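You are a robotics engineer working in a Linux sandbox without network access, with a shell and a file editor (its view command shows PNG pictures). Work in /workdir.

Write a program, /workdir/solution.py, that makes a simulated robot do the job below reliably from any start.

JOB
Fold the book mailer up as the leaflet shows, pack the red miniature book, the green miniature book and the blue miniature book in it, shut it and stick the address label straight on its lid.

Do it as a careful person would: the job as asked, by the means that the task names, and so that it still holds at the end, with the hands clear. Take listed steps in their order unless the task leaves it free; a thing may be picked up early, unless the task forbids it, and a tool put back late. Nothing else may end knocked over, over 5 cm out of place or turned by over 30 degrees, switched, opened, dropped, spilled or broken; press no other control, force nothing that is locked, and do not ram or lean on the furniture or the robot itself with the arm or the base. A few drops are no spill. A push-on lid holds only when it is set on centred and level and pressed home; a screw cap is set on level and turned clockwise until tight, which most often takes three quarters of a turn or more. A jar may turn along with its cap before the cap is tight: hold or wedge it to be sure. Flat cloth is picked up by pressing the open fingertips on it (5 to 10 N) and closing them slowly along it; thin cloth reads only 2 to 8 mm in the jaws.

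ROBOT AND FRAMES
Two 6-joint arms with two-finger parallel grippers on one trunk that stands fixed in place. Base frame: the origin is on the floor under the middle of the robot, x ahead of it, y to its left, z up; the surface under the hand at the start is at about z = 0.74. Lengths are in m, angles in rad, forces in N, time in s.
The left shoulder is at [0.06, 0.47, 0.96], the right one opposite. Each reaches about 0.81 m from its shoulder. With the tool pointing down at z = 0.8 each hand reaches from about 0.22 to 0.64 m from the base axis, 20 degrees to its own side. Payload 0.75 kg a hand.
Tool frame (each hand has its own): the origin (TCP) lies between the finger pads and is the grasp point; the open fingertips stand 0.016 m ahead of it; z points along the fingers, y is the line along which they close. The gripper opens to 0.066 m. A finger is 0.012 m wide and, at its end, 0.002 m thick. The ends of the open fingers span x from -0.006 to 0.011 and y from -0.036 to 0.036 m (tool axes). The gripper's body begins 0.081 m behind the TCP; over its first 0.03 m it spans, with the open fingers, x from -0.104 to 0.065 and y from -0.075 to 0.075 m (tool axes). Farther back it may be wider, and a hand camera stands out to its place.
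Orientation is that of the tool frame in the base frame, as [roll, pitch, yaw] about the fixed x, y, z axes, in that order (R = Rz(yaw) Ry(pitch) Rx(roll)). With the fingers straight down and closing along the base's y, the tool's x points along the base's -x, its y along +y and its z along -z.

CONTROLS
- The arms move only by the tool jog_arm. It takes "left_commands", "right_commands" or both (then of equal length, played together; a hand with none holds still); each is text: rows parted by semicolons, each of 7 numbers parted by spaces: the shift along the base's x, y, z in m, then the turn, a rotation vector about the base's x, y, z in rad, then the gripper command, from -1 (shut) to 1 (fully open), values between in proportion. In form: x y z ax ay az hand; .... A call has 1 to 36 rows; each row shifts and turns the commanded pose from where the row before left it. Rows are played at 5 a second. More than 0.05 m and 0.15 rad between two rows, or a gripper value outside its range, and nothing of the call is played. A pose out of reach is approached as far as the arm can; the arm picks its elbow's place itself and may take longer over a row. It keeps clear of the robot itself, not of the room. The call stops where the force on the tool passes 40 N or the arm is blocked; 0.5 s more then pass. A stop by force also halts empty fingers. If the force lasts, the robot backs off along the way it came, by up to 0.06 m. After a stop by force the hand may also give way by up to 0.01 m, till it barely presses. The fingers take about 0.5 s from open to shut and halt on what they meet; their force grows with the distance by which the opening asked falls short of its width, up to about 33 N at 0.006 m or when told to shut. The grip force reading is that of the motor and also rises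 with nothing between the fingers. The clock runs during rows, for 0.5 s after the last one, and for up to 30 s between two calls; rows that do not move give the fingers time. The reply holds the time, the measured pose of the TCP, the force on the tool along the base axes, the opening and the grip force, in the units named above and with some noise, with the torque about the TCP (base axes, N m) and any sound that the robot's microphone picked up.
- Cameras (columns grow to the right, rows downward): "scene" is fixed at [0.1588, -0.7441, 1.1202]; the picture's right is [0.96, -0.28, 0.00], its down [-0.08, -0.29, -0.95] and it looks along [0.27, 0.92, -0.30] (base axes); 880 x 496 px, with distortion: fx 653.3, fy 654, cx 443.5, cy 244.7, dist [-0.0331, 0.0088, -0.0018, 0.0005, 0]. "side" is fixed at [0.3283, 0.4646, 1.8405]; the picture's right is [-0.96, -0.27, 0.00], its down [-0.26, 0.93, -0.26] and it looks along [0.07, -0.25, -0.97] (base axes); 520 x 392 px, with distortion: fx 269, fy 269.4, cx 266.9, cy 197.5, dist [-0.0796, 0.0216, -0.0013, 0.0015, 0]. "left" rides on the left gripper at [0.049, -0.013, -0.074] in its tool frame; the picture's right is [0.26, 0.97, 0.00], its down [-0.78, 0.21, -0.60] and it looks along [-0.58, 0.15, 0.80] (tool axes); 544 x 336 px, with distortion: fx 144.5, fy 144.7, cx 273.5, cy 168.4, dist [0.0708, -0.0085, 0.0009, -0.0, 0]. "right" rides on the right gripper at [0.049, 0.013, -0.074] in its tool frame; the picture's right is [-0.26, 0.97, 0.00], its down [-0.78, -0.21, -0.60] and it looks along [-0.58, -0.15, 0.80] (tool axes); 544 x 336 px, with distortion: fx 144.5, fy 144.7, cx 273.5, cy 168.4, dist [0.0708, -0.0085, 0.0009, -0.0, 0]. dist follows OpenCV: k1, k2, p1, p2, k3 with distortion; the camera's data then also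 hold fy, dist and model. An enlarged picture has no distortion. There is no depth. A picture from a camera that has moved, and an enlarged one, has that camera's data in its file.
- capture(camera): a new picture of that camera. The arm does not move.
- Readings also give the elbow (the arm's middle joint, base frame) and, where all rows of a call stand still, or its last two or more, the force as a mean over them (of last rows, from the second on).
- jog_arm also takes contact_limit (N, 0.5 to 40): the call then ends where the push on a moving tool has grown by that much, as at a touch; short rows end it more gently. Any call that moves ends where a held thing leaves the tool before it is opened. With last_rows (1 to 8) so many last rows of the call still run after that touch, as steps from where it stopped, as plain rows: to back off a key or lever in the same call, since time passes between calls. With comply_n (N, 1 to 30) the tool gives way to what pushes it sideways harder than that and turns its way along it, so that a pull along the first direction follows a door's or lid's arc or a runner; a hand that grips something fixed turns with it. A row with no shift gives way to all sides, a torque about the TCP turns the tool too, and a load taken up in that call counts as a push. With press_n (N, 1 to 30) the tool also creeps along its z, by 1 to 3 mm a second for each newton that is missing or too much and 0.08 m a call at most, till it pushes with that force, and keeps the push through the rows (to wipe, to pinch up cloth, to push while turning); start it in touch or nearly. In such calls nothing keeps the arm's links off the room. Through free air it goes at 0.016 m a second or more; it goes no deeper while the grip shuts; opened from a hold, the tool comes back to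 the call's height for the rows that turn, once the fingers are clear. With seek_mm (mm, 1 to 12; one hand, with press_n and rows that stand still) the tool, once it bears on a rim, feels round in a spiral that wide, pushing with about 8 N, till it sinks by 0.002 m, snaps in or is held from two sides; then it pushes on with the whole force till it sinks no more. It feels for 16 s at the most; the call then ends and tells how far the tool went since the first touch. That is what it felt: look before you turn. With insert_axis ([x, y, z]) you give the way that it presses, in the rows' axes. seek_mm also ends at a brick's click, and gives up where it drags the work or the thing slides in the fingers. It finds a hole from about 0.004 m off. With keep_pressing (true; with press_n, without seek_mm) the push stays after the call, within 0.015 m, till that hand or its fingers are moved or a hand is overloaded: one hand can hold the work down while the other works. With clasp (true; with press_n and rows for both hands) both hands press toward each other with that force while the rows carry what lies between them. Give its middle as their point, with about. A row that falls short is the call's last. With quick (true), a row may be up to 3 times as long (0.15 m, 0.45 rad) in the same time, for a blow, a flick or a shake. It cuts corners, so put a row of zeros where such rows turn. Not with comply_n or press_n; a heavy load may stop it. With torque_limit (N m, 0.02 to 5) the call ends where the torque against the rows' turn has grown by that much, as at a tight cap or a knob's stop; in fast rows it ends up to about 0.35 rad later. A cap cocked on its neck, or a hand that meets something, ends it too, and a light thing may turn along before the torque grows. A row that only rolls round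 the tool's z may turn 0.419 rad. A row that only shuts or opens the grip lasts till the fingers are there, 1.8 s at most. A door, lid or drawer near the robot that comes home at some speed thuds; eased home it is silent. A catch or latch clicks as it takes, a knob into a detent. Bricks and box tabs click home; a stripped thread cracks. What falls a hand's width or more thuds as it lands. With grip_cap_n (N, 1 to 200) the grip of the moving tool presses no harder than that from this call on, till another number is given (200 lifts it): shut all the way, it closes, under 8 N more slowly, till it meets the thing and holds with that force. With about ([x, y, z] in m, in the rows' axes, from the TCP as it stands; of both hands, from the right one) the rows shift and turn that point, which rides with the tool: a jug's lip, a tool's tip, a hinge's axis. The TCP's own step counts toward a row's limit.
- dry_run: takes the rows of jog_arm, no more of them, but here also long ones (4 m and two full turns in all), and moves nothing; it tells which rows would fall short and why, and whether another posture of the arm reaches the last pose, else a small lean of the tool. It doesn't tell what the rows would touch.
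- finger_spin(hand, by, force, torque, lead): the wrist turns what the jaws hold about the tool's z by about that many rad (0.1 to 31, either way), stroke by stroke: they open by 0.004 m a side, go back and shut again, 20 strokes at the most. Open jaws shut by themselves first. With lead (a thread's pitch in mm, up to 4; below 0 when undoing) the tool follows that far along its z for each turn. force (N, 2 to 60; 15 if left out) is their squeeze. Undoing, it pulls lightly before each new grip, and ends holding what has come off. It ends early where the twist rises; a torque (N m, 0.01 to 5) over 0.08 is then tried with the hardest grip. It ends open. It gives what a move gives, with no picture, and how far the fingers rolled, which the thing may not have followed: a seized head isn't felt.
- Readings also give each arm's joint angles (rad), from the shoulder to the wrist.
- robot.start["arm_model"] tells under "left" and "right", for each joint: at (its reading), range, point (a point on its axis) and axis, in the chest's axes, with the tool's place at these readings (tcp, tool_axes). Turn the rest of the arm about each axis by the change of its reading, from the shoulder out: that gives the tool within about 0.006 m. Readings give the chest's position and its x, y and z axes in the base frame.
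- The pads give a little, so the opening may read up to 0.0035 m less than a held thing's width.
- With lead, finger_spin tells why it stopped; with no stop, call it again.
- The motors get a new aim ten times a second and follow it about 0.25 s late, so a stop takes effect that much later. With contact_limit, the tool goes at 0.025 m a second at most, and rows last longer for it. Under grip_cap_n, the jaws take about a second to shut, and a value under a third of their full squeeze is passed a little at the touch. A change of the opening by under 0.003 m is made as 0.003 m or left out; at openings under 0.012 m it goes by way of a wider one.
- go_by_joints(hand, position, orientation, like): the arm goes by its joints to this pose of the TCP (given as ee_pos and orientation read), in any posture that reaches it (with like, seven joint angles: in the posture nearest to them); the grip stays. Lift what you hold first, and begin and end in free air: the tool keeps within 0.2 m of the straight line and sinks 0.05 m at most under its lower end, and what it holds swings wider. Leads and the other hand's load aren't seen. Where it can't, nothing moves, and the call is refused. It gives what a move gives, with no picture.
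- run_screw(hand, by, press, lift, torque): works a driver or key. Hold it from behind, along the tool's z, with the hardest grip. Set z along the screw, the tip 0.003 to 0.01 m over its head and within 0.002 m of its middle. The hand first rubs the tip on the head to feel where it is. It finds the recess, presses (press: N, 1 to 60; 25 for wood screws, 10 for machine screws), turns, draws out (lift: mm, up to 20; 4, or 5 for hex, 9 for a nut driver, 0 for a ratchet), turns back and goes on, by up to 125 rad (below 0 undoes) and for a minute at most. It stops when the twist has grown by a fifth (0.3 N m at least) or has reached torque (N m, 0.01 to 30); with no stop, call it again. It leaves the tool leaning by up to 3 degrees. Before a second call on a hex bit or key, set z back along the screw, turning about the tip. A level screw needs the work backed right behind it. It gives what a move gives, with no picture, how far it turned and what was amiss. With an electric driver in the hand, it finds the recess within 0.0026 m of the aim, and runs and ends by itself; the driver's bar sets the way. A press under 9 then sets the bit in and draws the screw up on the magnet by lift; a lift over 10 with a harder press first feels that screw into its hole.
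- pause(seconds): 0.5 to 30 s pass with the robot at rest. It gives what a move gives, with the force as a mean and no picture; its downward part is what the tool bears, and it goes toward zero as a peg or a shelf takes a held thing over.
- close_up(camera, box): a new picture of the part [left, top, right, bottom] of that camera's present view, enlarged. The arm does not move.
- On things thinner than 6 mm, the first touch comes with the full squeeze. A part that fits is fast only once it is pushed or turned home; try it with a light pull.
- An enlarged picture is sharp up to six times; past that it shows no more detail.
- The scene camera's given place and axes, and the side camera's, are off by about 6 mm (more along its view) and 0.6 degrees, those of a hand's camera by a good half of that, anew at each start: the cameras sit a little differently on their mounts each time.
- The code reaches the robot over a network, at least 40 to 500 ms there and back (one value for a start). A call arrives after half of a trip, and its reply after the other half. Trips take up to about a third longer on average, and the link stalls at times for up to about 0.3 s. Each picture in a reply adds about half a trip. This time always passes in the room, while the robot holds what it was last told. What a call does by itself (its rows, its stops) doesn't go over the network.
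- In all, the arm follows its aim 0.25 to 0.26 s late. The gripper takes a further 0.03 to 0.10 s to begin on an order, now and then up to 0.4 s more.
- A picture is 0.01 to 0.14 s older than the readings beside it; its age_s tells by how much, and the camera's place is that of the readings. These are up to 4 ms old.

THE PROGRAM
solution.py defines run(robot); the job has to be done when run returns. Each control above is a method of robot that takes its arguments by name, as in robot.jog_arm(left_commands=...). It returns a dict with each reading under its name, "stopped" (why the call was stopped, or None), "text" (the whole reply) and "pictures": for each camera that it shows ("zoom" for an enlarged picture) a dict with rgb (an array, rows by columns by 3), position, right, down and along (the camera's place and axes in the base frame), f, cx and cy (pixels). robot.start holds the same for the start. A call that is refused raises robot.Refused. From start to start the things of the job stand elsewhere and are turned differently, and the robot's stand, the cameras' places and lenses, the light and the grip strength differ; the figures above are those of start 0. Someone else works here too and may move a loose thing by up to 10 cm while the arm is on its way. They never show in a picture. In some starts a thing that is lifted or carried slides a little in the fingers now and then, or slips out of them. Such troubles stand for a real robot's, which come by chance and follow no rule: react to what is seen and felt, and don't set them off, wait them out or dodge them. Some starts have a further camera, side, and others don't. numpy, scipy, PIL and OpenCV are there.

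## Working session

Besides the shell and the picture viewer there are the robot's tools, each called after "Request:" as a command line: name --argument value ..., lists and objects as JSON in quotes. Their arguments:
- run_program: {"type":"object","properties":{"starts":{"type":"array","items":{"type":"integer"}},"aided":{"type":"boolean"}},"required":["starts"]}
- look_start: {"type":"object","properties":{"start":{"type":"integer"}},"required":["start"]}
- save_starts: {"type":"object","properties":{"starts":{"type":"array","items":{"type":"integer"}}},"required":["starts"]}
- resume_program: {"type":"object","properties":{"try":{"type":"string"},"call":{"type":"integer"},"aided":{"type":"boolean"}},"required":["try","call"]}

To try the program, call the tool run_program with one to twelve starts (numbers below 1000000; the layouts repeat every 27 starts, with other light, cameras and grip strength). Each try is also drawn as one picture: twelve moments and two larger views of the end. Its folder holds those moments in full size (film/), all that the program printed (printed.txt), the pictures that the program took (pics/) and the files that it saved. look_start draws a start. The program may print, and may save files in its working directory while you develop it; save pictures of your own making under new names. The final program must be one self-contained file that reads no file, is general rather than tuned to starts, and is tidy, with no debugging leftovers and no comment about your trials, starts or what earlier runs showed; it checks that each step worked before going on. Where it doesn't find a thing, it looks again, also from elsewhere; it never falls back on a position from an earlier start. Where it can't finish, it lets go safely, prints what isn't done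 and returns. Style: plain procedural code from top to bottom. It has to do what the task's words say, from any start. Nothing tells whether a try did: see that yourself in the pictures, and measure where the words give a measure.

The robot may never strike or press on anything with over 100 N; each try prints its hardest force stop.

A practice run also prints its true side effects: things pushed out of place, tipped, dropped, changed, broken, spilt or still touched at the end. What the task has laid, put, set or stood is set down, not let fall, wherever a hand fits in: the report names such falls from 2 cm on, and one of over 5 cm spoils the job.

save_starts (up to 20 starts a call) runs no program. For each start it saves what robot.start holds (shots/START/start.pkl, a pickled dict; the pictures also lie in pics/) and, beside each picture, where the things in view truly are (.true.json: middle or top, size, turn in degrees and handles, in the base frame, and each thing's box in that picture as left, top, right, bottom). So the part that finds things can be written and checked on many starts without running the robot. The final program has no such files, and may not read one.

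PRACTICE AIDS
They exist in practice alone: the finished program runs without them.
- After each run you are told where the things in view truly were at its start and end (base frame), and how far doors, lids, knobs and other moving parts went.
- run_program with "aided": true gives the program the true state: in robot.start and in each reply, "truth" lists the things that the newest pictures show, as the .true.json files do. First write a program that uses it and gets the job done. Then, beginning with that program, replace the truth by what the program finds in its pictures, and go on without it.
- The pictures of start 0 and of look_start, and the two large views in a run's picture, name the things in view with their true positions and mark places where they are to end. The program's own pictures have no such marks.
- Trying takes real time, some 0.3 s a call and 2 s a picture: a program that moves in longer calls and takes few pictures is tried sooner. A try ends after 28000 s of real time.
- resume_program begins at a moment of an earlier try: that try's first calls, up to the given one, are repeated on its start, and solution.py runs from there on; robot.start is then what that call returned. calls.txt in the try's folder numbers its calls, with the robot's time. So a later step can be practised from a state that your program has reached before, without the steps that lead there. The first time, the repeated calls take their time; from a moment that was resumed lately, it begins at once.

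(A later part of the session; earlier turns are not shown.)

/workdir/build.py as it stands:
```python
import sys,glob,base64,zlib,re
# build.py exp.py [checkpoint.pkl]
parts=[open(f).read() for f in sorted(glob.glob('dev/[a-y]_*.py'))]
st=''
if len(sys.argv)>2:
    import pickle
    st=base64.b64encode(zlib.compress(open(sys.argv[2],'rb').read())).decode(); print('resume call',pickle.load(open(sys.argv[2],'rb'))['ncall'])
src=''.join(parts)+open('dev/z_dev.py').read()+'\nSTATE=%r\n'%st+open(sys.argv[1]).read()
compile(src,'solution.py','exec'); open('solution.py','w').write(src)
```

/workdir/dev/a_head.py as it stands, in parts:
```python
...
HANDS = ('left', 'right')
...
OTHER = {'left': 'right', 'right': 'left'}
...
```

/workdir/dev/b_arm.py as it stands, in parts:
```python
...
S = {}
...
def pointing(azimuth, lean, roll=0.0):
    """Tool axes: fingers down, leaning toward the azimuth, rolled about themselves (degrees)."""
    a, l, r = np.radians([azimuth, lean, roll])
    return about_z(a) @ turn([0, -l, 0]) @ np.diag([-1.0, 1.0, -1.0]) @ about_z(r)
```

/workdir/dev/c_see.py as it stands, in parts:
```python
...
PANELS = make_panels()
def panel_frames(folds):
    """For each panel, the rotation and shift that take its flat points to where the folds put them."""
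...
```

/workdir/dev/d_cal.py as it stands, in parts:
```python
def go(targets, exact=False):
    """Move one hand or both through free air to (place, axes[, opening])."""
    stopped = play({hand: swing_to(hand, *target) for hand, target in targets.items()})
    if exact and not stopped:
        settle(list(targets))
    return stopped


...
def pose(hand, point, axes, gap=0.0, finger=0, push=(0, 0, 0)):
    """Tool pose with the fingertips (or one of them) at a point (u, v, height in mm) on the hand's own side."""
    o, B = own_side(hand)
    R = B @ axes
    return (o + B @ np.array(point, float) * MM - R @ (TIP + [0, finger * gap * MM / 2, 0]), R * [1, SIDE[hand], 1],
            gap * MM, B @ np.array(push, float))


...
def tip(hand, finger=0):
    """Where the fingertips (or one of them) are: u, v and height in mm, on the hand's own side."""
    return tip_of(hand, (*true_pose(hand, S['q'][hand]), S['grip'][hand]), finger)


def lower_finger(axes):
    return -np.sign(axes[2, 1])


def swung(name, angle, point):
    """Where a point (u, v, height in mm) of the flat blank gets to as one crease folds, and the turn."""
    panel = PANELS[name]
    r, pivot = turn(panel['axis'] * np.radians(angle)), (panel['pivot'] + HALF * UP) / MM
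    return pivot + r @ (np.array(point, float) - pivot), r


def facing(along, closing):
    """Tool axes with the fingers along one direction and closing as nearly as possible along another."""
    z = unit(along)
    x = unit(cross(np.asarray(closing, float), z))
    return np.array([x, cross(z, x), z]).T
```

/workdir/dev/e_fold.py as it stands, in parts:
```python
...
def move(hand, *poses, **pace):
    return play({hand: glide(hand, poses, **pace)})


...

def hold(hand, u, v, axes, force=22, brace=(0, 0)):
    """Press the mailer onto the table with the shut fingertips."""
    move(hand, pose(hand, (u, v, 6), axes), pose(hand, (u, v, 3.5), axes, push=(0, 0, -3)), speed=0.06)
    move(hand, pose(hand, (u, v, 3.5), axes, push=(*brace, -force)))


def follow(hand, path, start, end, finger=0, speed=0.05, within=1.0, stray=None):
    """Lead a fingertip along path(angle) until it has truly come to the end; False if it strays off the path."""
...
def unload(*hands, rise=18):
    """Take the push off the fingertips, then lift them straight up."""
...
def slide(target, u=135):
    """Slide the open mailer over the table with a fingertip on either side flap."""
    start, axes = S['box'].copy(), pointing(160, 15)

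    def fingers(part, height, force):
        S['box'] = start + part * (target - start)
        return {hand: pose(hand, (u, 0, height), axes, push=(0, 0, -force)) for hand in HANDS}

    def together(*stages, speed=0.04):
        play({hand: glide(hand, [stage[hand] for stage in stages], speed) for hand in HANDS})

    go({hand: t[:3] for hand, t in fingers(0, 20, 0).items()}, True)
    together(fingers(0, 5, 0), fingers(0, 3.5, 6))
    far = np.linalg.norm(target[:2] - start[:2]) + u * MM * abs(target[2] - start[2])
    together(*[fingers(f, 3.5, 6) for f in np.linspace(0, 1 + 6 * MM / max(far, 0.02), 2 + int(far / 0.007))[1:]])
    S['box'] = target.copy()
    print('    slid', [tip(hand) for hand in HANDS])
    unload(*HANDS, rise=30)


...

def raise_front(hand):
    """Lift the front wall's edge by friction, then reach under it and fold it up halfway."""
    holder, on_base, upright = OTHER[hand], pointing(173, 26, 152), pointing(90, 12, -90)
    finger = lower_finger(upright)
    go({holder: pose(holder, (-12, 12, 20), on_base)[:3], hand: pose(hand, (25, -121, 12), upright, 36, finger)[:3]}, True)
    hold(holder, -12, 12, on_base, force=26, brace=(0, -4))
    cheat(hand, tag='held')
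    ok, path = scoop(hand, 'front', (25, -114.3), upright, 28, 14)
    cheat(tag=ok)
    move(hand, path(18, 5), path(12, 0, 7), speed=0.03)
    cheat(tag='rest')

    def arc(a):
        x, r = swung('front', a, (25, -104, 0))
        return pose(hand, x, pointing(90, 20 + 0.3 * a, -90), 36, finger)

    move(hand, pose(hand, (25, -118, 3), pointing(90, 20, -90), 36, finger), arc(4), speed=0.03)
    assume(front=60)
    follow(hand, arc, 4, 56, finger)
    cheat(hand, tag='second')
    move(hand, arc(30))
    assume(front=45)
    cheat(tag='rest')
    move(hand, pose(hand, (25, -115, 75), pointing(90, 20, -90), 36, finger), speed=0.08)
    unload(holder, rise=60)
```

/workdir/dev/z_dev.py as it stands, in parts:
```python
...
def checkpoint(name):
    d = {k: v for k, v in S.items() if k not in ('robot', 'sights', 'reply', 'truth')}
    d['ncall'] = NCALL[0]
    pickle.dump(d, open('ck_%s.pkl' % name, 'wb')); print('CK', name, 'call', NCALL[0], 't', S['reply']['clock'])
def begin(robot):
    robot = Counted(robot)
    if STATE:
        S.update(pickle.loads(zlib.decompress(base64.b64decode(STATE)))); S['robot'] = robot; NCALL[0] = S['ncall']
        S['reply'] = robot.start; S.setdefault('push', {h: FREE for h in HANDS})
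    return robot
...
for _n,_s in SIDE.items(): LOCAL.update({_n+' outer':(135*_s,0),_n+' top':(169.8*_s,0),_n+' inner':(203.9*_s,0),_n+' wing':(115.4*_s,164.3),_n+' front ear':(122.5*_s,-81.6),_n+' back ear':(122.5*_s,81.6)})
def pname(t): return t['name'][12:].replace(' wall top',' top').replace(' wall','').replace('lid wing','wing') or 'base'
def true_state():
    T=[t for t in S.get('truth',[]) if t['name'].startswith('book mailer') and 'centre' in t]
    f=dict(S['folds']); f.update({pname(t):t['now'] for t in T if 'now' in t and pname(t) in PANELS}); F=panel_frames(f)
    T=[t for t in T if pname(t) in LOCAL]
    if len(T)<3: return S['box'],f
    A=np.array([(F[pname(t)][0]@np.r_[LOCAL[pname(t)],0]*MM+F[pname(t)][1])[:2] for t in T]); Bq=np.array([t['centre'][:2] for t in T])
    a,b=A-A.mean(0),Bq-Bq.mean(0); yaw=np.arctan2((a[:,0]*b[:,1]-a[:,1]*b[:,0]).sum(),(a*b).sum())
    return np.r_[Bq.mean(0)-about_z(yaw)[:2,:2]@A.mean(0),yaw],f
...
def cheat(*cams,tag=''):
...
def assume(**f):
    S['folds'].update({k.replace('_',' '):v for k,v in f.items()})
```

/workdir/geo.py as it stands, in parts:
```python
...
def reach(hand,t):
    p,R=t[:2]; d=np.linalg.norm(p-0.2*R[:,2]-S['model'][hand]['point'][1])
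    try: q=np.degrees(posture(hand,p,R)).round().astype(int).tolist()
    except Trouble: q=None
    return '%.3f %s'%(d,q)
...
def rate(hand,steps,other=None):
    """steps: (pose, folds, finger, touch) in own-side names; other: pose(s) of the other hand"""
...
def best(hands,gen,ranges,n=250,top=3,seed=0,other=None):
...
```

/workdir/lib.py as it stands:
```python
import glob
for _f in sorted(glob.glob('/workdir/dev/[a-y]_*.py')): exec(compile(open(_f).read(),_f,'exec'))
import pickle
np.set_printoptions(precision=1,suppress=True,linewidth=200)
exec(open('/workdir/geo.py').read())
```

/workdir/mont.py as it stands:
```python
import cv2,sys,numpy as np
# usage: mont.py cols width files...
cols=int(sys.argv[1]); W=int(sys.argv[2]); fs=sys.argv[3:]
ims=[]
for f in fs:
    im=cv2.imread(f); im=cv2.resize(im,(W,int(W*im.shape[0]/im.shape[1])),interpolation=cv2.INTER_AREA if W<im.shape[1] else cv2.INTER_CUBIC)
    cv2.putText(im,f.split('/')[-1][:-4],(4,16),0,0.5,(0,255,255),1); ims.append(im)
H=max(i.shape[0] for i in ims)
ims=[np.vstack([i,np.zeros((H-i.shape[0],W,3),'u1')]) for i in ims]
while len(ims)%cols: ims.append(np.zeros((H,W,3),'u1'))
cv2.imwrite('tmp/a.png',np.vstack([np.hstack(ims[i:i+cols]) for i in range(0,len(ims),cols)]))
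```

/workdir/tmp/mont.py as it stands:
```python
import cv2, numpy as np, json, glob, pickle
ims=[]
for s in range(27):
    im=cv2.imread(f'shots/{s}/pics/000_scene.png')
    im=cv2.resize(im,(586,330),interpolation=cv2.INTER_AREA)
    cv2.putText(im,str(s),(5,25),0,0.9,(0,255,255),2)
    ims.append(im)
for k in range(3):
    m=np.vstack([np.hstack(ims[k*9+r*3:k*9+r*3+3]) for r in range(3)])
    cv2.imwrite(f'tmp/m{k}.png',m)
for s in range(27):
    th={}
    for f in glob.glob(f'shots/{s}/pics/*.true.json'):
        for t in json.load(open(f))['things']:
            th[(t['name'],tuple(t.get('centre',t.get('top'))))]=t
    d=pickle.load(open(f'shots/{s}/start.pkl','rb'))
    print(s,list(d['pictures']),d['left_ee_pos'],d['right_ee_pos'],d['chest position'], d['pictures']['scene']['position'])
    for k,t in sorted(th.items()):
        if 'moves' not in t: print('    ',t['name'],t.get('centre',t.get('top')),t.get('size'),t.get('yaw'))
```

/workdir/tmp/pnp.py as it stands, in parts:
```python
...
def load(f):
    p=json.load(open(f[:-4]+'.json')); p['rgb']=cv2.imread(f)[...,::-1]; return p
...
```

```bash
cd /workdir && cat > tmp/s2.py <<'E'
exec(open('lib.py').read())
S.update(pickle.load(open('runs/008_start15/ck_cal.pkl','rb')))
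S['box']=np.array([.345,.03,np.radians(-90)])
import sys
what=sys.argv[1]
if what=='e':
    def gen(h,u,a0,l0,r0,a1,l1,r1):
        out=[]
        for a,f,pt in ((38,0,(u,-115,28)),(75,.35,None),(120,.7,None),(172,1,None)):
            A=pointing(a0+f*(a1-a0),l0+f*(l1-l0),r0+f*(r1-r0)); x=pt or swung('front',a,(u,-101,0))[0]
            out.append((pose(h,x,A,66,1),dict(front=a,back=90),1,['front']))
        return out
    best(HANDS,gen,[(30,80),(140,190),(30,55),(-80,-10),(130,180),(35,55),(-120,-70)])
    def gen(h,u,a0,l0,r0,a1,l1,r1):
        out=[]
        for a,f,pt in ((38,0,(u,-117,28)),(75,.35,None),(120,.7,None),(172,1,None)):
            A=pointing(a0+f*(a1-a0),l0+f*(l1-l0),r0+f*(r1-r0)); x=pt or swung('front',a,(u,-101,0))[0]
            out.append((pose(h,x,A),dict(front=a,back=90),0,['front']))
        return out
    best(HANDS,gen,[(30,70),(130,160),(35,55),(-100,20),(110,160),(25,45),(-120,20)])
if what=='c':
    def gen(h,u,az,lean,roll):
        A=pointing(az,lean,roll); f=lower_finger(A)
        return [(pose(h,(u,-122,32),A,66,f),dict(base=22,back=22),f,['front']),(pose(h,(u,-88,32),A,66,f),dict(base=22,back=22),f,['front']),(pose(h,(u,-88,32),A,66,f),dict(front=44,back=33),f,['front']),(pose(h,(u,-68,45),A,66,f),dict(front=72,back=33),f,['front'])]
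    H=lambda h:[pose(h,(30,20,3),pointing(150,28,-20)),pose(h,(30,96,3),pointing(150,28,-20))]
    best(HANDS,gen,[(30,75),(110,170),(35,60),(-110,-50)],other=H)
    def gen(h,u,az,lean,roll):
        A=pointing(az,lean,roll); f=0
        return [(pose(h,(u,-115,32),A),dict(base=22,back=22),f,['front']),(pose(h,(u,-85,32),A),dict(base=22,back=22),f,['front']),(pose(h,(u,-85,32),A),dict(front=44,back=33),f,['front']),(pose(h,(u,-68,45),A),dict(front=72,back=33),f,['front'])]
    best(HANDS,gen,[(30,70),(110,150),(35,65),(-110,20)],other=H)
E
(python3 tmp/s2.py e > tmp/o1 &  python3 tmp/s2.py c > tmp/o2; wait); cat tmp/o1 tmp/o2
```

```text
-1 r twist @3 [52, 185, 37, -20, 166, 38, -85]
-1 l twist @3 [51, 186, 38, -17, 166, 38, -84]
-1 l wrist @3 [48, 180, 34, -20, 166, 38, -85]
-27 l roll @0 [33, 146, 35, -19, 113, 39, -10]
-27 r stand cam @0 [33, 146, 35, -15, 110, 38, 7]
-27 r stand cam @0 [30, 146, 35, -15, 114, 36, -1]
-23 l stand finger @0 [32, 142, 35, -70]
-23 r stand finger @0 [30, 143, 35, -73]
-23 r stand finger @0 [30, 143, 35, -73]
-26 r stand rail @1 [52, 141, 35, -24]
-27 l stand cam @0 [53, 139, 35, -24]
-27 l stand cam @0 [54, 139, 35, -24]
```

```bash
cd /workdir && python3 mont.py 2 700 shots/15/pics/000_side.png shots/15/pics/000_scene.png shots/4/pics/000_side.png shots/4/pics/000_scene.png; ls shots/4/pics
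```

```text
000_left.json
000_left.png
000_left.true.json
000_right.json
000_right.png
000_right.true.json
000_scene.json
000_scene.png
000_scene.true.json
000_side.json
000_side.png
000_side.true.json
```

View /workdir/tmp/a.png

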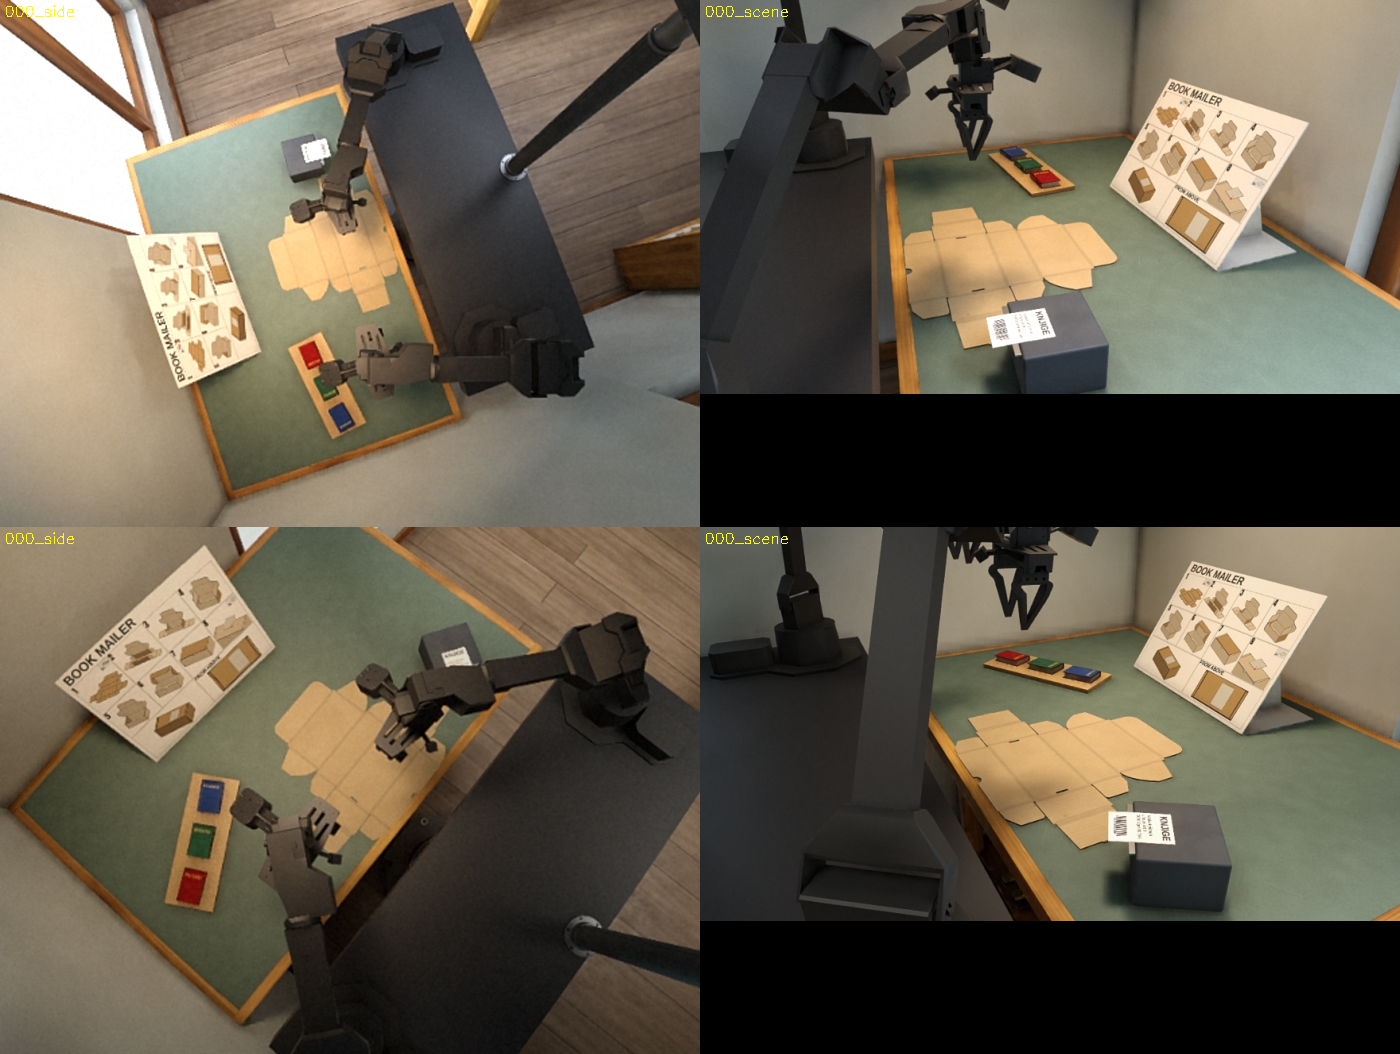

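```bash
cd /workdir && sed -i "s/\[.345,.03,/[.40,.03,/" tmp/s2.py && (python3 tmp/s2.py e > tmp/o1 &  python3 tmp/s2.py c > tmp/o2; wait); cat tmp/o1 tmp/o2; python3 - <<'E'
import json,numpy as np
for s in range(27):
    T={}
    import glob
    for f in glob.glob('/workdir/shots/%d/pics/*.true.json'%s):
        d=json.load(open(f)); d=d if isinstance(d,list) else d.get('things',d.get('truth'))
        for t in d: T.setdefault(t['name'],[]).append(t)
    if s==0: print([k for k in T if not k.startswith('book mailer ')])
    g=lambda n:[(np.round(t['centre'][:2],2).tolist(),round(t.get('yaw',0))) for t in T.get(n,[])]
    books=sorted({(tuple(c),y) for c,y in g('miniature book')},key=lambda b:b[0][1])
    print(s,g('book mailer')[:1],g('address label')[:1],books[0],books[-1][0])
E
```

```text
3 r cam/lid @3 [35, 174, 34, -56, 163, 35, -96]
3 l wrist @3 [38, 174, 30, -54, 162, 35, -94]
3 l cam/lid @3 [38, 172, 30, -51, 163, 35, -95]
-4 l wrist @0 [34, 131, 35, 2, 122, 26, -97]
-4 r stand plate @0 [30, 131, 35, 1, 117, 28, -96]
-4 l stand cam @0 [32, 131, 35, 3, 126, 25, -92]
3 l wrist @3 [70, 120, 35, -66]
3 l stand rail @0 [72, 119, 35, -66]
3 l stand rail @0 [72, 119, 35, -66]
-4 l wrist @3 [46, 126, 35, -4]
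-4 l wrist @3 [49, 126, 35, -2]
-5 l stand cam @0 [45, 126, 36, -3]
['book mailer', 'miniature book', 'address label', 'book board']
0 [([0.33, 0.04], -117)] [([0.4, -0.27], -104)] ((0.47, 0.39), 3) (0.45, 0.6)
1 [([0.3, 0.06], -113)] [([0.34, -0.32], -54)] ((0.45, 0.38), -160) (0.38, 0.59)
2 [([0.38, 0.11], -117)] [([0.36, -0.3], -88)] ((0.68, 0.36), -125) (0.51, 0.49)
3 [([0.32, 0.02], -103)] [([0.35, -0.33], -105)] ((0.43, 0.33), -164) (0.38, 0.54)
4 [([0.38, -0.02], -89)] [([0.38, -0.33], -123)] ((0.65, 0.29), -147) (0.54, 0.48)
5 [([0.31, 0.05], -121)] [([0.32, -0.31], -63)] ((0.32, 0.42), 97) (0.54, 0.43)
6 [([0.32, 0.1], -83)] [([0.26, -0.26], -61)] ((0.26, 0.53), -87) (0.48, 0.56)
7 [([0.34, 0.05], -74)] [([0.38, -0.28], -99)] ((0.5, 0.32), -25) (0.58, 0.52)
8 [([0.33, 0.06], -127)] [([0.32, -0.33], -110)] ((0.62, 0.41), 79) (0.41, 0.44)
9 [([0.35, 0.08], -122)] [([0.4, -0.25], -104)] ((0.51, 0.33), -40) (0.64, 0.5)
10 [([0.33, 0.07], -85)] [([0.27, -0.3], -80)] ((0.62, 0.34), -112) (0.42, 0.43)
11 [([0.38, 0.08], -116)] [([0.38, -0.34], -87)] ((0.57, 0.32), 8) (0.53, 0.54)
12 [([0.31, -0.03], -104)] [([0.26, -0.36], -73)] ((0.36, 0.37), -66) (0.55, 0.47)
13 [([0.32, 0.08], -74)] [([0.3, -0.3], -56)] ((0.41, 0.42), 135) (0.57, 0.57)
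14 [([0.33, 0.14], -125)] [([0.4, -0.27], -87)] ((0.61, 0.45), -95) (0.4, 0.48)
15 [([0.34, 0.04], -91)] [([0.36, -0.26], -94)] ((0.59, 0.34), 4) (0.56, 0.56)
16 [([0.32, -0.03], -100)] [([0.32, -0.35], -95)] ((0.42, 0.38), 107) (0.63, 0.44)
17 [([0.37, 0.08], -115)] [([0.36, -0.32], -111)] ((0.49, 0.41), -76) (0.7, 0.47)
18 [([0.32, 0.06], -105)] [([0.4, -0.3], -83)] ((0.51, 0.37), 23) (0.42, 0.57)
19 [([0.35, 0.08], -112)] [([0.34, -0.32], -102)] ((0.41, 0.38), -82) (0.62, 0.43)
20 [([0.33, 0.13], -74)] [([0.34, -0.28], -122)] ((0.57, 0.34), -178) (0.57, 0.55)
21 [([0.38, 0.1], -60)] [([0.38, -0.34], -55)] ((0.42, 0.36), 131) (0.59, 0.5)
22 [([0.35, 0.04], -73)] [([0.32, -0.32], -66)] ((0.59, 0.43), 71) (0.39, 0.49)
23 [([0.3, 0.06], -105)] [([0.27, -0.34], -81)] ((0.52, 0.31), -164) (0.48, 0.52)
24 [([0.31, 0.04], -83)] [([0.35, -0.31], -109)] ((0.44, 0.31), -1) (0.44, 0.52)
25 [([0.28, 0.06], -111)] [([0.31, -0.28], -116)] ((0.59, 0.45), -92) (0.38, 0.47)
26 [([0.29, 0.03], -121)] [([0.35, -0.33], -111)] ((0.39, 0.35), -32) (0.49, 0.54)
```

```bash
cd /workdir && cat > tmp/s2.py <<'E'
exec(open('lib.py').read())
S.update(pickle.load(open('runs/008_start15/ck_cal.pkl','rb')))
S['box']=np.array([.42,.03,np.radians(-90)])
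import sys
what=sys.argv[1]
if what=='e':
    def gen(h,u,a0,l0,r0,l1,r1):
        out=[]
        for a,f,pt in ((38,0,(u,-115,28)),(75,.35,None),(120,.7,None),(172,1,None)):
            A=pointing(a0,l0+f*(l1-l0),r0+f*(r1-r0)); x=pt or swung('front',a,(u,-101,0))[0]
            out.append((pose(h,x,A),dict(front=a,back=90),0,['front']))
        return out
    best(HANDS,gen,[(25,60),(85,115),(24,36),(-100,20),(22,40),(-120,20)],other=lambda h:[pose(h,(210,0,3),pointing(180,12,170),60)])
if what=='c':
    H=lambda h:[pose(h,(35,15,3),pointing(160,30,-20)),pose(h,(35,96,3),pointing(160,30,-20))]
    def gen(h,u,az,lean,roll):
        A=pointing(az,lean,roll); f=0
        return [(pose(h,(u,-117,32),A),dict(base=22,back=22),f,['front']),(pose(h,(u,-92,30),A),dict(base=22,back=22),f,['front']),(pose(h,(u,-92,30),A),dict(front=44,back=33),f,['front']),(pose(h,(u,-68,45),A),dict(front=72,back=33),f,['front'])]
    best(HANDS,gen,[(30,80),(85,115),(24,36),(-110,20)],other=H)
E
(python3 tmp/s2.py e > tmp/o1 &  python3 tmp/s2.py c > tmp/o2; wait); cat tmp/o1 tmp/o2
```

```text
27 l stand cam @0 [28, 88, 24, 20, 35, -51]
27 l stand cam @0 [28, 88, 24, 20, 36, -63]
27 l stand cam @0 [28, 88, 24, 20, 36, -55]
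22 r stand cam @0 [46, 107, 25, 20]
22 r stand cam @0 [47, 106, 25, 20]
22 r stand cam @0 [47, 106, 25, 20]
```

```bash
cd /workdir && python3 - <<'E'
s=open('dev/e_fold.py').read()
s=s[:s.index('def raise_front')]
s=s.replace('''def hold(hand, u, v, axes, force=22, brace=(0, 0)):
    """Press the mailer onto the table with the shut fingertips."""
    move(hand, pose(hand, (u, v, 6), axes), pose(hand, (u, v, 3.5), axes, push=(0, 0, -3)), speed=0.06)
    move(hand, pose(hand, (u, v, 3.5), axes, push=(*brace, -force)))
''','''def hold(hand, u, v, axes, force=22, brace=(0, 0), gap=0):
    """Press the mailer onto the table with the fingertips."""
    move(hand, pose(hand, (u, v, 6), axes, gap), pose(hand, (u, v, 3.5), axes, gap, push=(0, 0, -3)), speed=0.06)
    move(hand, pose(hand, (u, v, 3.5), axes, gap, push=(*brace, -force)))
''')
s=s.replace("    print('    slid', [tip(hand) for hand in HANDS])\n","")
s+='''def raise_front(hand):
    """Tip the base up by pressing the back wall down, and set it down again with a finger against the front wall."""
    holder, on_base, axes = OTHER[hand], pointing(160, 30, -20), pointing(100, 26, 15)
    back = S['folds']['back']

    def on_back(a):
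        return pose(holder, swung('back', a, (35, 96, 4))[0], on_base)

    def arc(a):
        return pose(hand, swung('front', a, (46, -101, 0))[0], axes)

    go({holder: on_back(back + 40)[:3], hand: pose(hand, (46, -122, 90), axes)[:3]}, True)
    move(holder, *[on_back(a) for a in np.linspace(back + 10, 0, 5)], speed=0.06)
    cheat(hand, tag='tilted')
    move(hand, pose(hand, (46, -118, 32), axes), pose(hand, (46, -93, 27), axes), speed=0.08)
    move(holder, on_back(back), pose(holder, (35, 18, 42), on_base), speed=0.08)
    cheat(tag='free')
    hold(holder, 35, 15, on_base)
    cheat(hand, tag='held')
    follow(hand, arc, 36, 60)
    cheat(tag='up')
    move(hand, arc(40), pose(hand, (46, -112, 45), axes), pose(hand, (46, -112, 90), axes), speed=0.08)
    assume(front=38)
    unload(holder, rise=70)


def crease_walls(hand):
    """Fold the back wall and then the front wall right over, so that they spring back to stand upright."""
    holder, on_flap = OTHER[hand], pointing(180, 12, 170)

    def fork(a, u=80, gap=14):
        x, r = swung('back', a, (u, 150, 1.5 + max(0, u - 92) * 0.12))
        return pose(hand, x, facing(pointing(180, np.interp(a, [130, 170], [62, 50]))[:, 2], r[:, 2]), gap)

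    def arc(a):
        f = np.clip((a - 40) / 130, 0, 1)
        return pose(hand, swung('front', a, (30, -101, 0))[0], pointing(90, 25 + 10 * f, 15 - 65 * f))

    back = S['folds']['back']
    go({holder: pose(holder, (210, 0, 25), on_flap, 60)[:3], hand: fork(back + 8, 165, 50)[:3]}, True)
    hold(holder, 210, 0, on_flap, 28, gap=60)
    cheat(hand, tag='held')
    back = S['folds']['back']
    move(hand, fork(back, 155, 50), fork(back, 80, 50), fork(back), speed=0.08)
    assume(back=120)
    move(hand, *[fork(a) for a in np.arange(back + 8, 121, 8)], speed=0.08)
    cheat(tag='120')
    assume(back=170)
    follow(hand, fork, 120, 174, speed=0.06)
    cheat(hand, tag='over')
    assume(back=88)
    move(hand, *[fork(a) for a in np.linspace(166, 86, 10)], fork(88, gap=40), fork(88, 165, 40), speed=0.1)
    cheat(tag='back')
    go({hand: pose(hand, (110, -110, 130), pointing(130, 25, 15))[:3]})
    go({hand: pose(hand, (30, -115, 70), pointing(90, 25, 15))[:3]})
    move(hand, pose(hand, (30, -114, 24), pointing(90, 25, 15)), speed=0.08)
    assume(front=170)
    follow(hand, arc, 36, 174, speed=0.06)
    cheat(hand, tag='over')
    assume(front=88)
    move(hand, *[arc(a) for a in np.linspace(166, 70, 9)], pose(hand, (30, -85, 100), pointing(90, 25, 15)), speed=0.08)
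    cheat(tag='front')
'''
open('dev/e_fold.py','w').write(s)
s=open('dev/z_dev.py').read()
s=s.replace(".replace('lid wing','wing') or 'base'",".replace('lid wing','wing').replace(' flap','') or 'base'")
s=s.replace("""if 'now' in t and pname(t) in PANELS}); F=panel_frames(f)""","""if 'now' in t and pname(t) in PANELS}); f.update({'base':float(t['tilt']) for t in T if pname(t)=='base'}); F=panel_frames(f)""")
open('dev/z_dev.py','w').write(s)
E
cat > exp/e17.py <<'E'
def run(robot):
    robot=begin(robot); S['folds']=dict(back=27.6)
    slide(np.array([.42,.035,-np.pi/2])); cheat(tag='slid'); checkpoint('slid')
    raise_front('right'); cheat(tag='front'); checkpoint('front')
    crease_walls('right'); checkpoint('walls')
E
python3 build.py exp/e17.py runs/027_start15/ck_back.pkl && python3 mock.py -q
```

```text
resume call 52
4 raise_front:749 14 hands 18 l mount-mount
time 46.0Traceback (most recent call last):
  File "solution.py", line 648, in follow
    if move(hand, *[path(a) for a in steps], speed=speed):
       ~~~~^^^^^^^^^^^^^^^^^^^^^^^^^^^^^^^^^^^^^^^^^^^^^^
  File "solution.py", line 626, in move
    return play({hand: glide(hand, poses, **pace)})
                       ~~~~~^^^^^^^^^^^^^^^^^^^^^
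  File "solution.py", line 237, in glide
    raise Trouble('the %s hand cannot reach %s' % (hand, np.round(p, 3)))
sol.Trouble: the right hand cannot reach [ 0.4 -0.1  0.8]
```

```bash
cd /workdir && cat > tmp/s3.py <<'E'
exec(open('lib.py').read())
S.update(pickle.load(open('runs/008_start15/ck_cal.pkl','rb')))
S['box']=np.array([.42,.035,np.radians(-90)])
print(np.degrees(S['model']['right']['range']).round().T)
for hand in HANDS:
  for az in (180,):
    for a in (30,60,90,120,150,174):
        x, r = swung('back', a, (80, 150, 1.5))
        t=pose(hand, x, facing(pointing(az, np.interp(a, [130, 170], [62, 50]))[:, 2], r[:, 2]), 14); print(hand,az,a,reach(hand,t))
W=lambda h:[pose(h,p,pointing(100,26,15)) for p in ((46,-122,90),(46,-93,27),(46,-70,45))]
def gen(h,u,az,lean,roll):
    A=pointing(az,lean,roll)
    return [(pose(h,(u,70,50),A),dict(back=38),0,['back']),(pose(h,(u,96,3),A),dict(base=22,back=22),0,['back']),(pose(h,(u,15,3),A),dict(back=38,front=72),0,['base'])]
best(HANDS,gen,[(20,60),(140,200),(20,42),(-100,60)],other=W,n=150)
E
python3 tmp/s3.py
```

```text
[[-175. -104.    2. -175. -105. -175.]
 [ 175.   70.  178.  175.  126.  175.]]
left 180 30 0.530 [18, 56, 71, 78, 57, -58]
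left 180 60 0.492 [19, 46, 85, 80, 56, -91]
left 180 90 0.444 [21, 37, 99, 86, 53, -124]
left 180 120 0.398 [24, 34, 111, 94, 51, -162]
left 180 150 0.371 [28, 34, 117, 98, 44, 165]
left 180 174 0.370 [31, 37, 118, 99, 39, 136]
right 180 30 0.556 [25, 63, 57, 74, 57, -54]
right 180 60 0.519 [27, 52, 72, 78, 54, -88]
right 180 90 0.474 [29, 43, 88, 84, 51, -123]
right 180 120 0.431 [33, 39, 100, 93, 49, -160]
right 180 150 0.409 [37, 38, 106, 97, 42, 167]
right 180 174 0.410 [39, 42, 106, 96, 37, 140]
25 r f-10/lid @0 [50, 179, 31, 22]
25 r f-10/lid @0 [50, 175, 29, 21]
25 r f-10/lid @0 [49, 173, 30, 21]
```

```bash
cd /workdir && cat > tmp/s3.py <<'E'
exec(open('lib.py').read())
S.update(pickle.load(open('runs/008_start15/ck_cal.pkl','rb')))
for y in (-.02,.1):
  S['box']=np.array([.42,y,np.radians(-90)])
  for a,az,lean in ((120,180,45),(120,170,40),(150,180,35),(150,170,35),(174,180,30),(174,170,30),(174,180,22),(174,160,32)):
        x, r = swung('back', a, (80, 150, 1.5))
        t=pose('right', x, facing(pointing(az, lean)[:, 2], r[:, 2]), 14); print(y,a,az,lean,reach('right',t))
S['box']=np.array([.42,.035,np.radians(-90)])
for a,v,lean in ((33,150,58),(45,160,65),(60,175,70),(90,180,72),(120,175,70),(140,160,62),(160,150,54),(174,148,50)):
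    x, r = swung('back', a, (80, v, 1.5))
    t=pose('right', x, facing(pointing(180, lean)[:, 2], -r[:, 2]), 14); print(a,reach('right',t),rate('right',[(t,dict(back=a,front=min(38,(180-a)*2.5)),0,['lid','right wing'])])[0])
E
python3 tmp/s3.py
```

```text
-0.02 120 180 45 0.423 [31, 31, 102, 66, 42, -133]
-0.02 120 170 40 0.412 [35, 28, 105, 60, 32, -123]
-0.02 150 180 35 0.408 [37, 30, 106, 55, 34, -145]
-0.02 150 170 35 0.392 [39, 29, 110, 60, 26, -143]
-0.02 174 180 30 0.407 None
-0.02 174 170 30 0.394 [42, 33, 110, 55, 23, -168]
-0.02 174 180 22 0.424 [43, 35, 102, 31, 33, -149]
-0.02 174 160 32 0.379 [44, 32, 113, 68, 15, -172]
0.1 120 180 45 0.496 [43, 42, 81, 57, 39, -112]
0.1 120 170 40 0.491 [46, 39, 83, 44, 32, -96]
0.1 150 180 35 0.490 [48, 42, 83, 41, 36, -119]
0.1 150 170 35 0.478 [50, 40, 87, 38, 28, -111]
0.1 174 180 30 0.493 [51, 46, 82, 35, 34, -146]
0.1 174 170 30 0.483 [52, 45, 85, 31, 27, -133]
0.1 174 180 22 0.514 [52, 48, 75, 20, 42, -127]
0.1 174 160 32 0.470 [54, 43, 89, 26, 19, -120]
33 0.549 [26, 60, 60, 70, 55, 125] (np.float64(0.000143116566397275), 'low mount-feeder @0')
45 0.539 [25, 58, 65, 79, 57, 107] (np.float64(-0.003496340027806674), 'low mount-feeder @0')
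60 0.522 [25, 53, 71, 86, 59, 87] (np.float64(0.0002450751076022578), 'low mount-feeder @0')
90 0.466 [28, 43, 90, 95, 58, 48] (np.float64(-0.00887644465551922), 'low mount-feeder @0')
120 0.417 [32, 39, 104, 103, 56, 9] (np.float64(-0.01739089038956558), 'low mount-feeder @0')
140 0.407 [35, 39, 106, 101, 48, -9] (np.float64(-0.010615587015176918), 'low mount-feeder @0')
160 0.411 [37, 40, 105, 96, 41, -24] (np.float64(0.005554617947915466), 'low mount-feeder @0')
174 0.416 [39, 42, 104, 94, 38, -38] (np.float64(0.0011236252849678246), 'f-10/front @0')
```

```bash
cd /workdir && python3 - <<'E'
s=open('dev/e_fold.py').read()
s=s.replace("OTHER[hand], pointing(160, 30, -20), pointing(100, 26, 15)","OTHER[hand], pointing(175, 30, 20), pointing(100, 26, 15)").replace("(35, 96, 4)","(50, 96, 4)").replace("(35, 18, 42)","(50, 18, 42)").replace("hold(holder, 35, 15,","hold(holder, 50, 15,")
a=s.index("    def fork("); b=s.index("    def arc(a):\n        f = np.clip")
s=s[:a]+'''    def fork(a, u=78, wider=0):
        lean, gap = np.interp(a, [90, 120, 150, 172], [58, 42, 32, 24]), np.interp(a, [120, 150, 172], [14, 24, 32])
        x, r = swung('back', a, (u, 147, max(0, u - 92) * 0.12 - wider / 2))
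        return pose(hand, x, facing(pointing(180, lean)[:, 2], r[:, 2]), gap + wider, -1)

'''+s[b:]
s=s.replace("fork(back + 8, 165, 50)","fork(back + 8, 165, 36)").replace("fork(back, 155, 50), fork(back, 80, 50)","fork(back, 155, 36), fork(back, 78, 36)").replace("follow(hand, fork, 120, 174, speed","follow(hand, fork, 120, 171, -1, speed")
s=s.replace("np.linspace(166, 86, 10)], fork(88, gap=40), fork(88, 165, 40)","np.linspace(164, 82, 10)], fork(86, 78, 26), fork(86, 165, 26)")
open('dev/e_fold.py','w').write(s)
E
python3 build.py exp/e17.py runs/027_start15/ck_back.pkl && python3 mock.py -q
```

```text
resume call 52
5 raise_front:750 6 card left 4 left wing
6 raise_front:752 6 card left 4 left wing
time 74.00000000000003
```

Request:
resume_program --try "027_start15" --call 52 --aided true

```text
start 15: the program crashed; ended at 137 s after 35 calls; force stops 0; side effects: parcel left inner is still touched; picture: runs/030_start15/film.png
truly, at the start (base frame, m): book mailer middle [0.338, 0.037, 0.741], turned -91.0 degrees; miniature book middle [0.586, 0.341, 0.76], turned 4.0 degrees; book mailer inside top [0.342, 0.036, 0.743], turned -91.0 degrees; miniature book middle [0.572, 0.448, 0.76], turned 7.0 degrees; miniature book middle [0.559, 0.555, 0.76], turned 10.0 degrees; address label middle [0.358, -0.263, 0.815], turned -94.0 degrees; book mailer back wall middle [0.422, 0.036, 0.741], turned to -0.0 degrees (shut 90.0, open 0.0); book mailer right outer wall middle [0.337, -0.098, 0.741], turned to -0.0 degrees (shut 90.0, open 0.0); book mailer front wall middle [0.256, 0.037, 0.741], turned to 0.0 degrees (shut 90.0, open 0.0); book mailer right back ear middle [0.419, -0.087, 0.741], turned to 0.0 degrees (shut 90.0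, open 0.0); book mailer right front ear middle [0.256, -0.085, 0.741], turned to -0.0 degrees (shut 90.0, open 0.0); book mailer right wall top middle [0.337, -0.133, 0.741], turned to -0.0 degrees (shut 90.0, open 0.0); book mailer lid middle [0.503, 0.035, 0.741], turned to -0.0 degrees (shut 90.0, open 0.0); book mailer right inner wall middle [0.336, -0.167, 0.741], turned to -0.0 degrees (shut 90.0, open 0.0); book mailer right lid wing middle [0.502, -0.08, 0.741], turned to 0.0 degrees (shut 90.0, open 0.0); book mailer left outer wall middle [0.34, 0.172, 0.741], turned to -0.0 degrees (shut 90.0, open 0.0)
truly, at the end (base frame, m): book mailer middle [0.43, 0.03, 0.742], turned -88.0 degrees; miniature book middle [0.586, 0.341, 0.76], turned 4.0 degrees; book mailer inside top [0.434, 0.03, 0.743], turned -88.0 degrees; miniature book middle [0.572, 0.448, 0.76], turned 7.0 degrees; miniature book middle [0.559, 0.555, 0.76], turned 10.0 degrees; address label middle [0.358, -0.263, 0.815], turned -94.0 degrees; book mailer left inner wall middle [0.421, 0.234, 0.741], turned to 0.1 degrees (shut 90.0, open 0.0); book mailer left wall top middle [0.423, 0.2, 0.742], turned to -0.0 degrees (shut 90.0, open 0.0); book mailer right lid wing middle [0.585, -0.078, 0.795], turned to 9.3 degrees (shut 90.0, open 0.0); book mailer left outer wall middle [0.424, 0.165, 0.742], turned to -0.1 degrees (shut 90.0, open 0.0); book mailer right back ear middle [0.513, -0.089, 0.755], turned to 0.0 degrees (shut 90.0, open 0.0); book mailer left back ear middle [0.503, 0.156, 0.755], turned to 0.1 degrees (shut 90.0, open 0.0); book mailer left front ear middle [0.343, 0.149, 0.745], turned to 0.0 degrees (shut 90.0, open 0.0); book mailer right wall top middle [0.437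, -0.139, 0.742], turned to 1.2 degrees (shut 90.0, open 0.0); book mailer right inner wall middle [0.438, -0.173, 0.744], turned to 1.3 degrees (shut 90.0, open 0.0); book mailer right outer wall middle [0.435, -0.105, 0.742], turned to 0.7 degrees (shut 90.0, open 0.0)
truly, parts that move: book mailer back wall turns from 90 (shut) to 0 (open) degrees: -0 at the start, -0 to 69 on the way, 26.7 at the end; book mailer right outer wall turns from 90 (shut) to 0 (open) degrees: -0 at the start, -0 to 3.5 on the way, 0.7 at the end; book mailer front wall turns from 90 (shut) to 0 (open) degrees: 0 at the start, 0 to 12 on the way, 6.1 at the end; book mailer right back ear turns from 90 (shut) to 0 (open) degrees: 0 at the start, 0 to 0 on the way, 0 at the end; book mailer right front ear turns from 90 (shut) to 0 (open) degrees: -0 at the start, -0 to -0 on the way, 0 at the end; book mailer right wall top turns from 90 (shut) to 0 (open) degrees: -0 at the start, -0 to 1.2 on the way, 1.2 at the end; book mailer lid turns from 90 (shut) to 0 (open) degrees: -0 at the start, -0.2 to 8.1 on the way, 0.1 at the end; book mailer right inner wall turns from 90 (shut) to 0 (open) degrees: -0 at the start, -0.1 to 1.3 on the way, 1.3 at the end
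  slid B=27.6 LT=0.3 | [414.9  31.2 -92. ]
CK slid call 59 t 93.6
  tilted B=26.7 B=27.0 LT=0.3 L=0.4 | [416.3  30.6 -92. ]
  free B=27.1 B=27.0 LT=0.3 L=0.4 | [419.9  30.3 -91.5]
  held B=26.3 F=6.1 LO=0.7 LT=0.3 RO=3.5 | [427.   29.4 -88.7]
  up B=26.3 F=6.1 LO=0.7 LT=0.3 RO=3.4 | [426.9  29.4 -88.7]
  front B=26.7 B=27.0 F=6.1 LO=0.6 LT=0.3 RO=0.7 | [428.3  29.8 -89.1]
CK front call 79 t 122.6
  held B=26.7 F=6.1 RI=1.3 RO=0.7 RT=1.2 RW=9.3 | [429.7  30.3 -87.6]
Traceback (most recent call last):
  File "solution.py", line 895, in run
    crease_walls('right'); checkpoint('walls')
    ~~~~~~~~~~~~^^^^^^^^^
  File "solution.py", line 782, in crease_walls
    move(hand, fork(back, 155, 36), fork(back, 78, 36), fork(back), speed=0.08)
    ~~~~^^^^^^^^^^^^^^^^^^^^^^^^^^^^^^^^^^^^^^^^^^^^^^^^^^^^^^^^^^^^^^^^^^^^^^^
  File "solution.py", line 626, in move
    return play({hand: glide(hand, poses, **pace)})
                       ~~~~~^^^^^^^^^^^^^^^^^^^^^
  File "solution.py", line 237, in glide
    raise Trouble('the %s hand cannot reach %s' % (hand, np.round(p, 3)))
<run_path>.Trouble: the right hand cannot reach [ 0.6 -0.   0.8]
```

```bash
cd /workdir && ls runs/030_start15/pics/ && cat last.sh && python3 mont.py 3 520 runs/030_start15/pics/*zoom*.png runs/030_start15/pics/*right*.png | tail -1
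```

```text
067_right.json
067_right.png
076_zoom.json
076_zoom.png
084_zoom.json
084_zoom.png
085_right.json
085_right.png
088_zoom.json
088_zoom.png
092_zoom.json
092_zoom.png
093_right.json
093_right.png
097_zoom.json
097_zoom.png
101_zoom.json
101_zoom.png
109_zoom.json
109_zoom.png
110_right.json
110_right.png
#!/bin/bash
# last.sh cols width [glob] : montage of the newest run's pictures
d=$(ls -dt runs/*/|head -1); python3 mont.py $1 $2 $(ls $d/pics/*${3:-zoom}.png | tail -${4:-99}); echo $d
```

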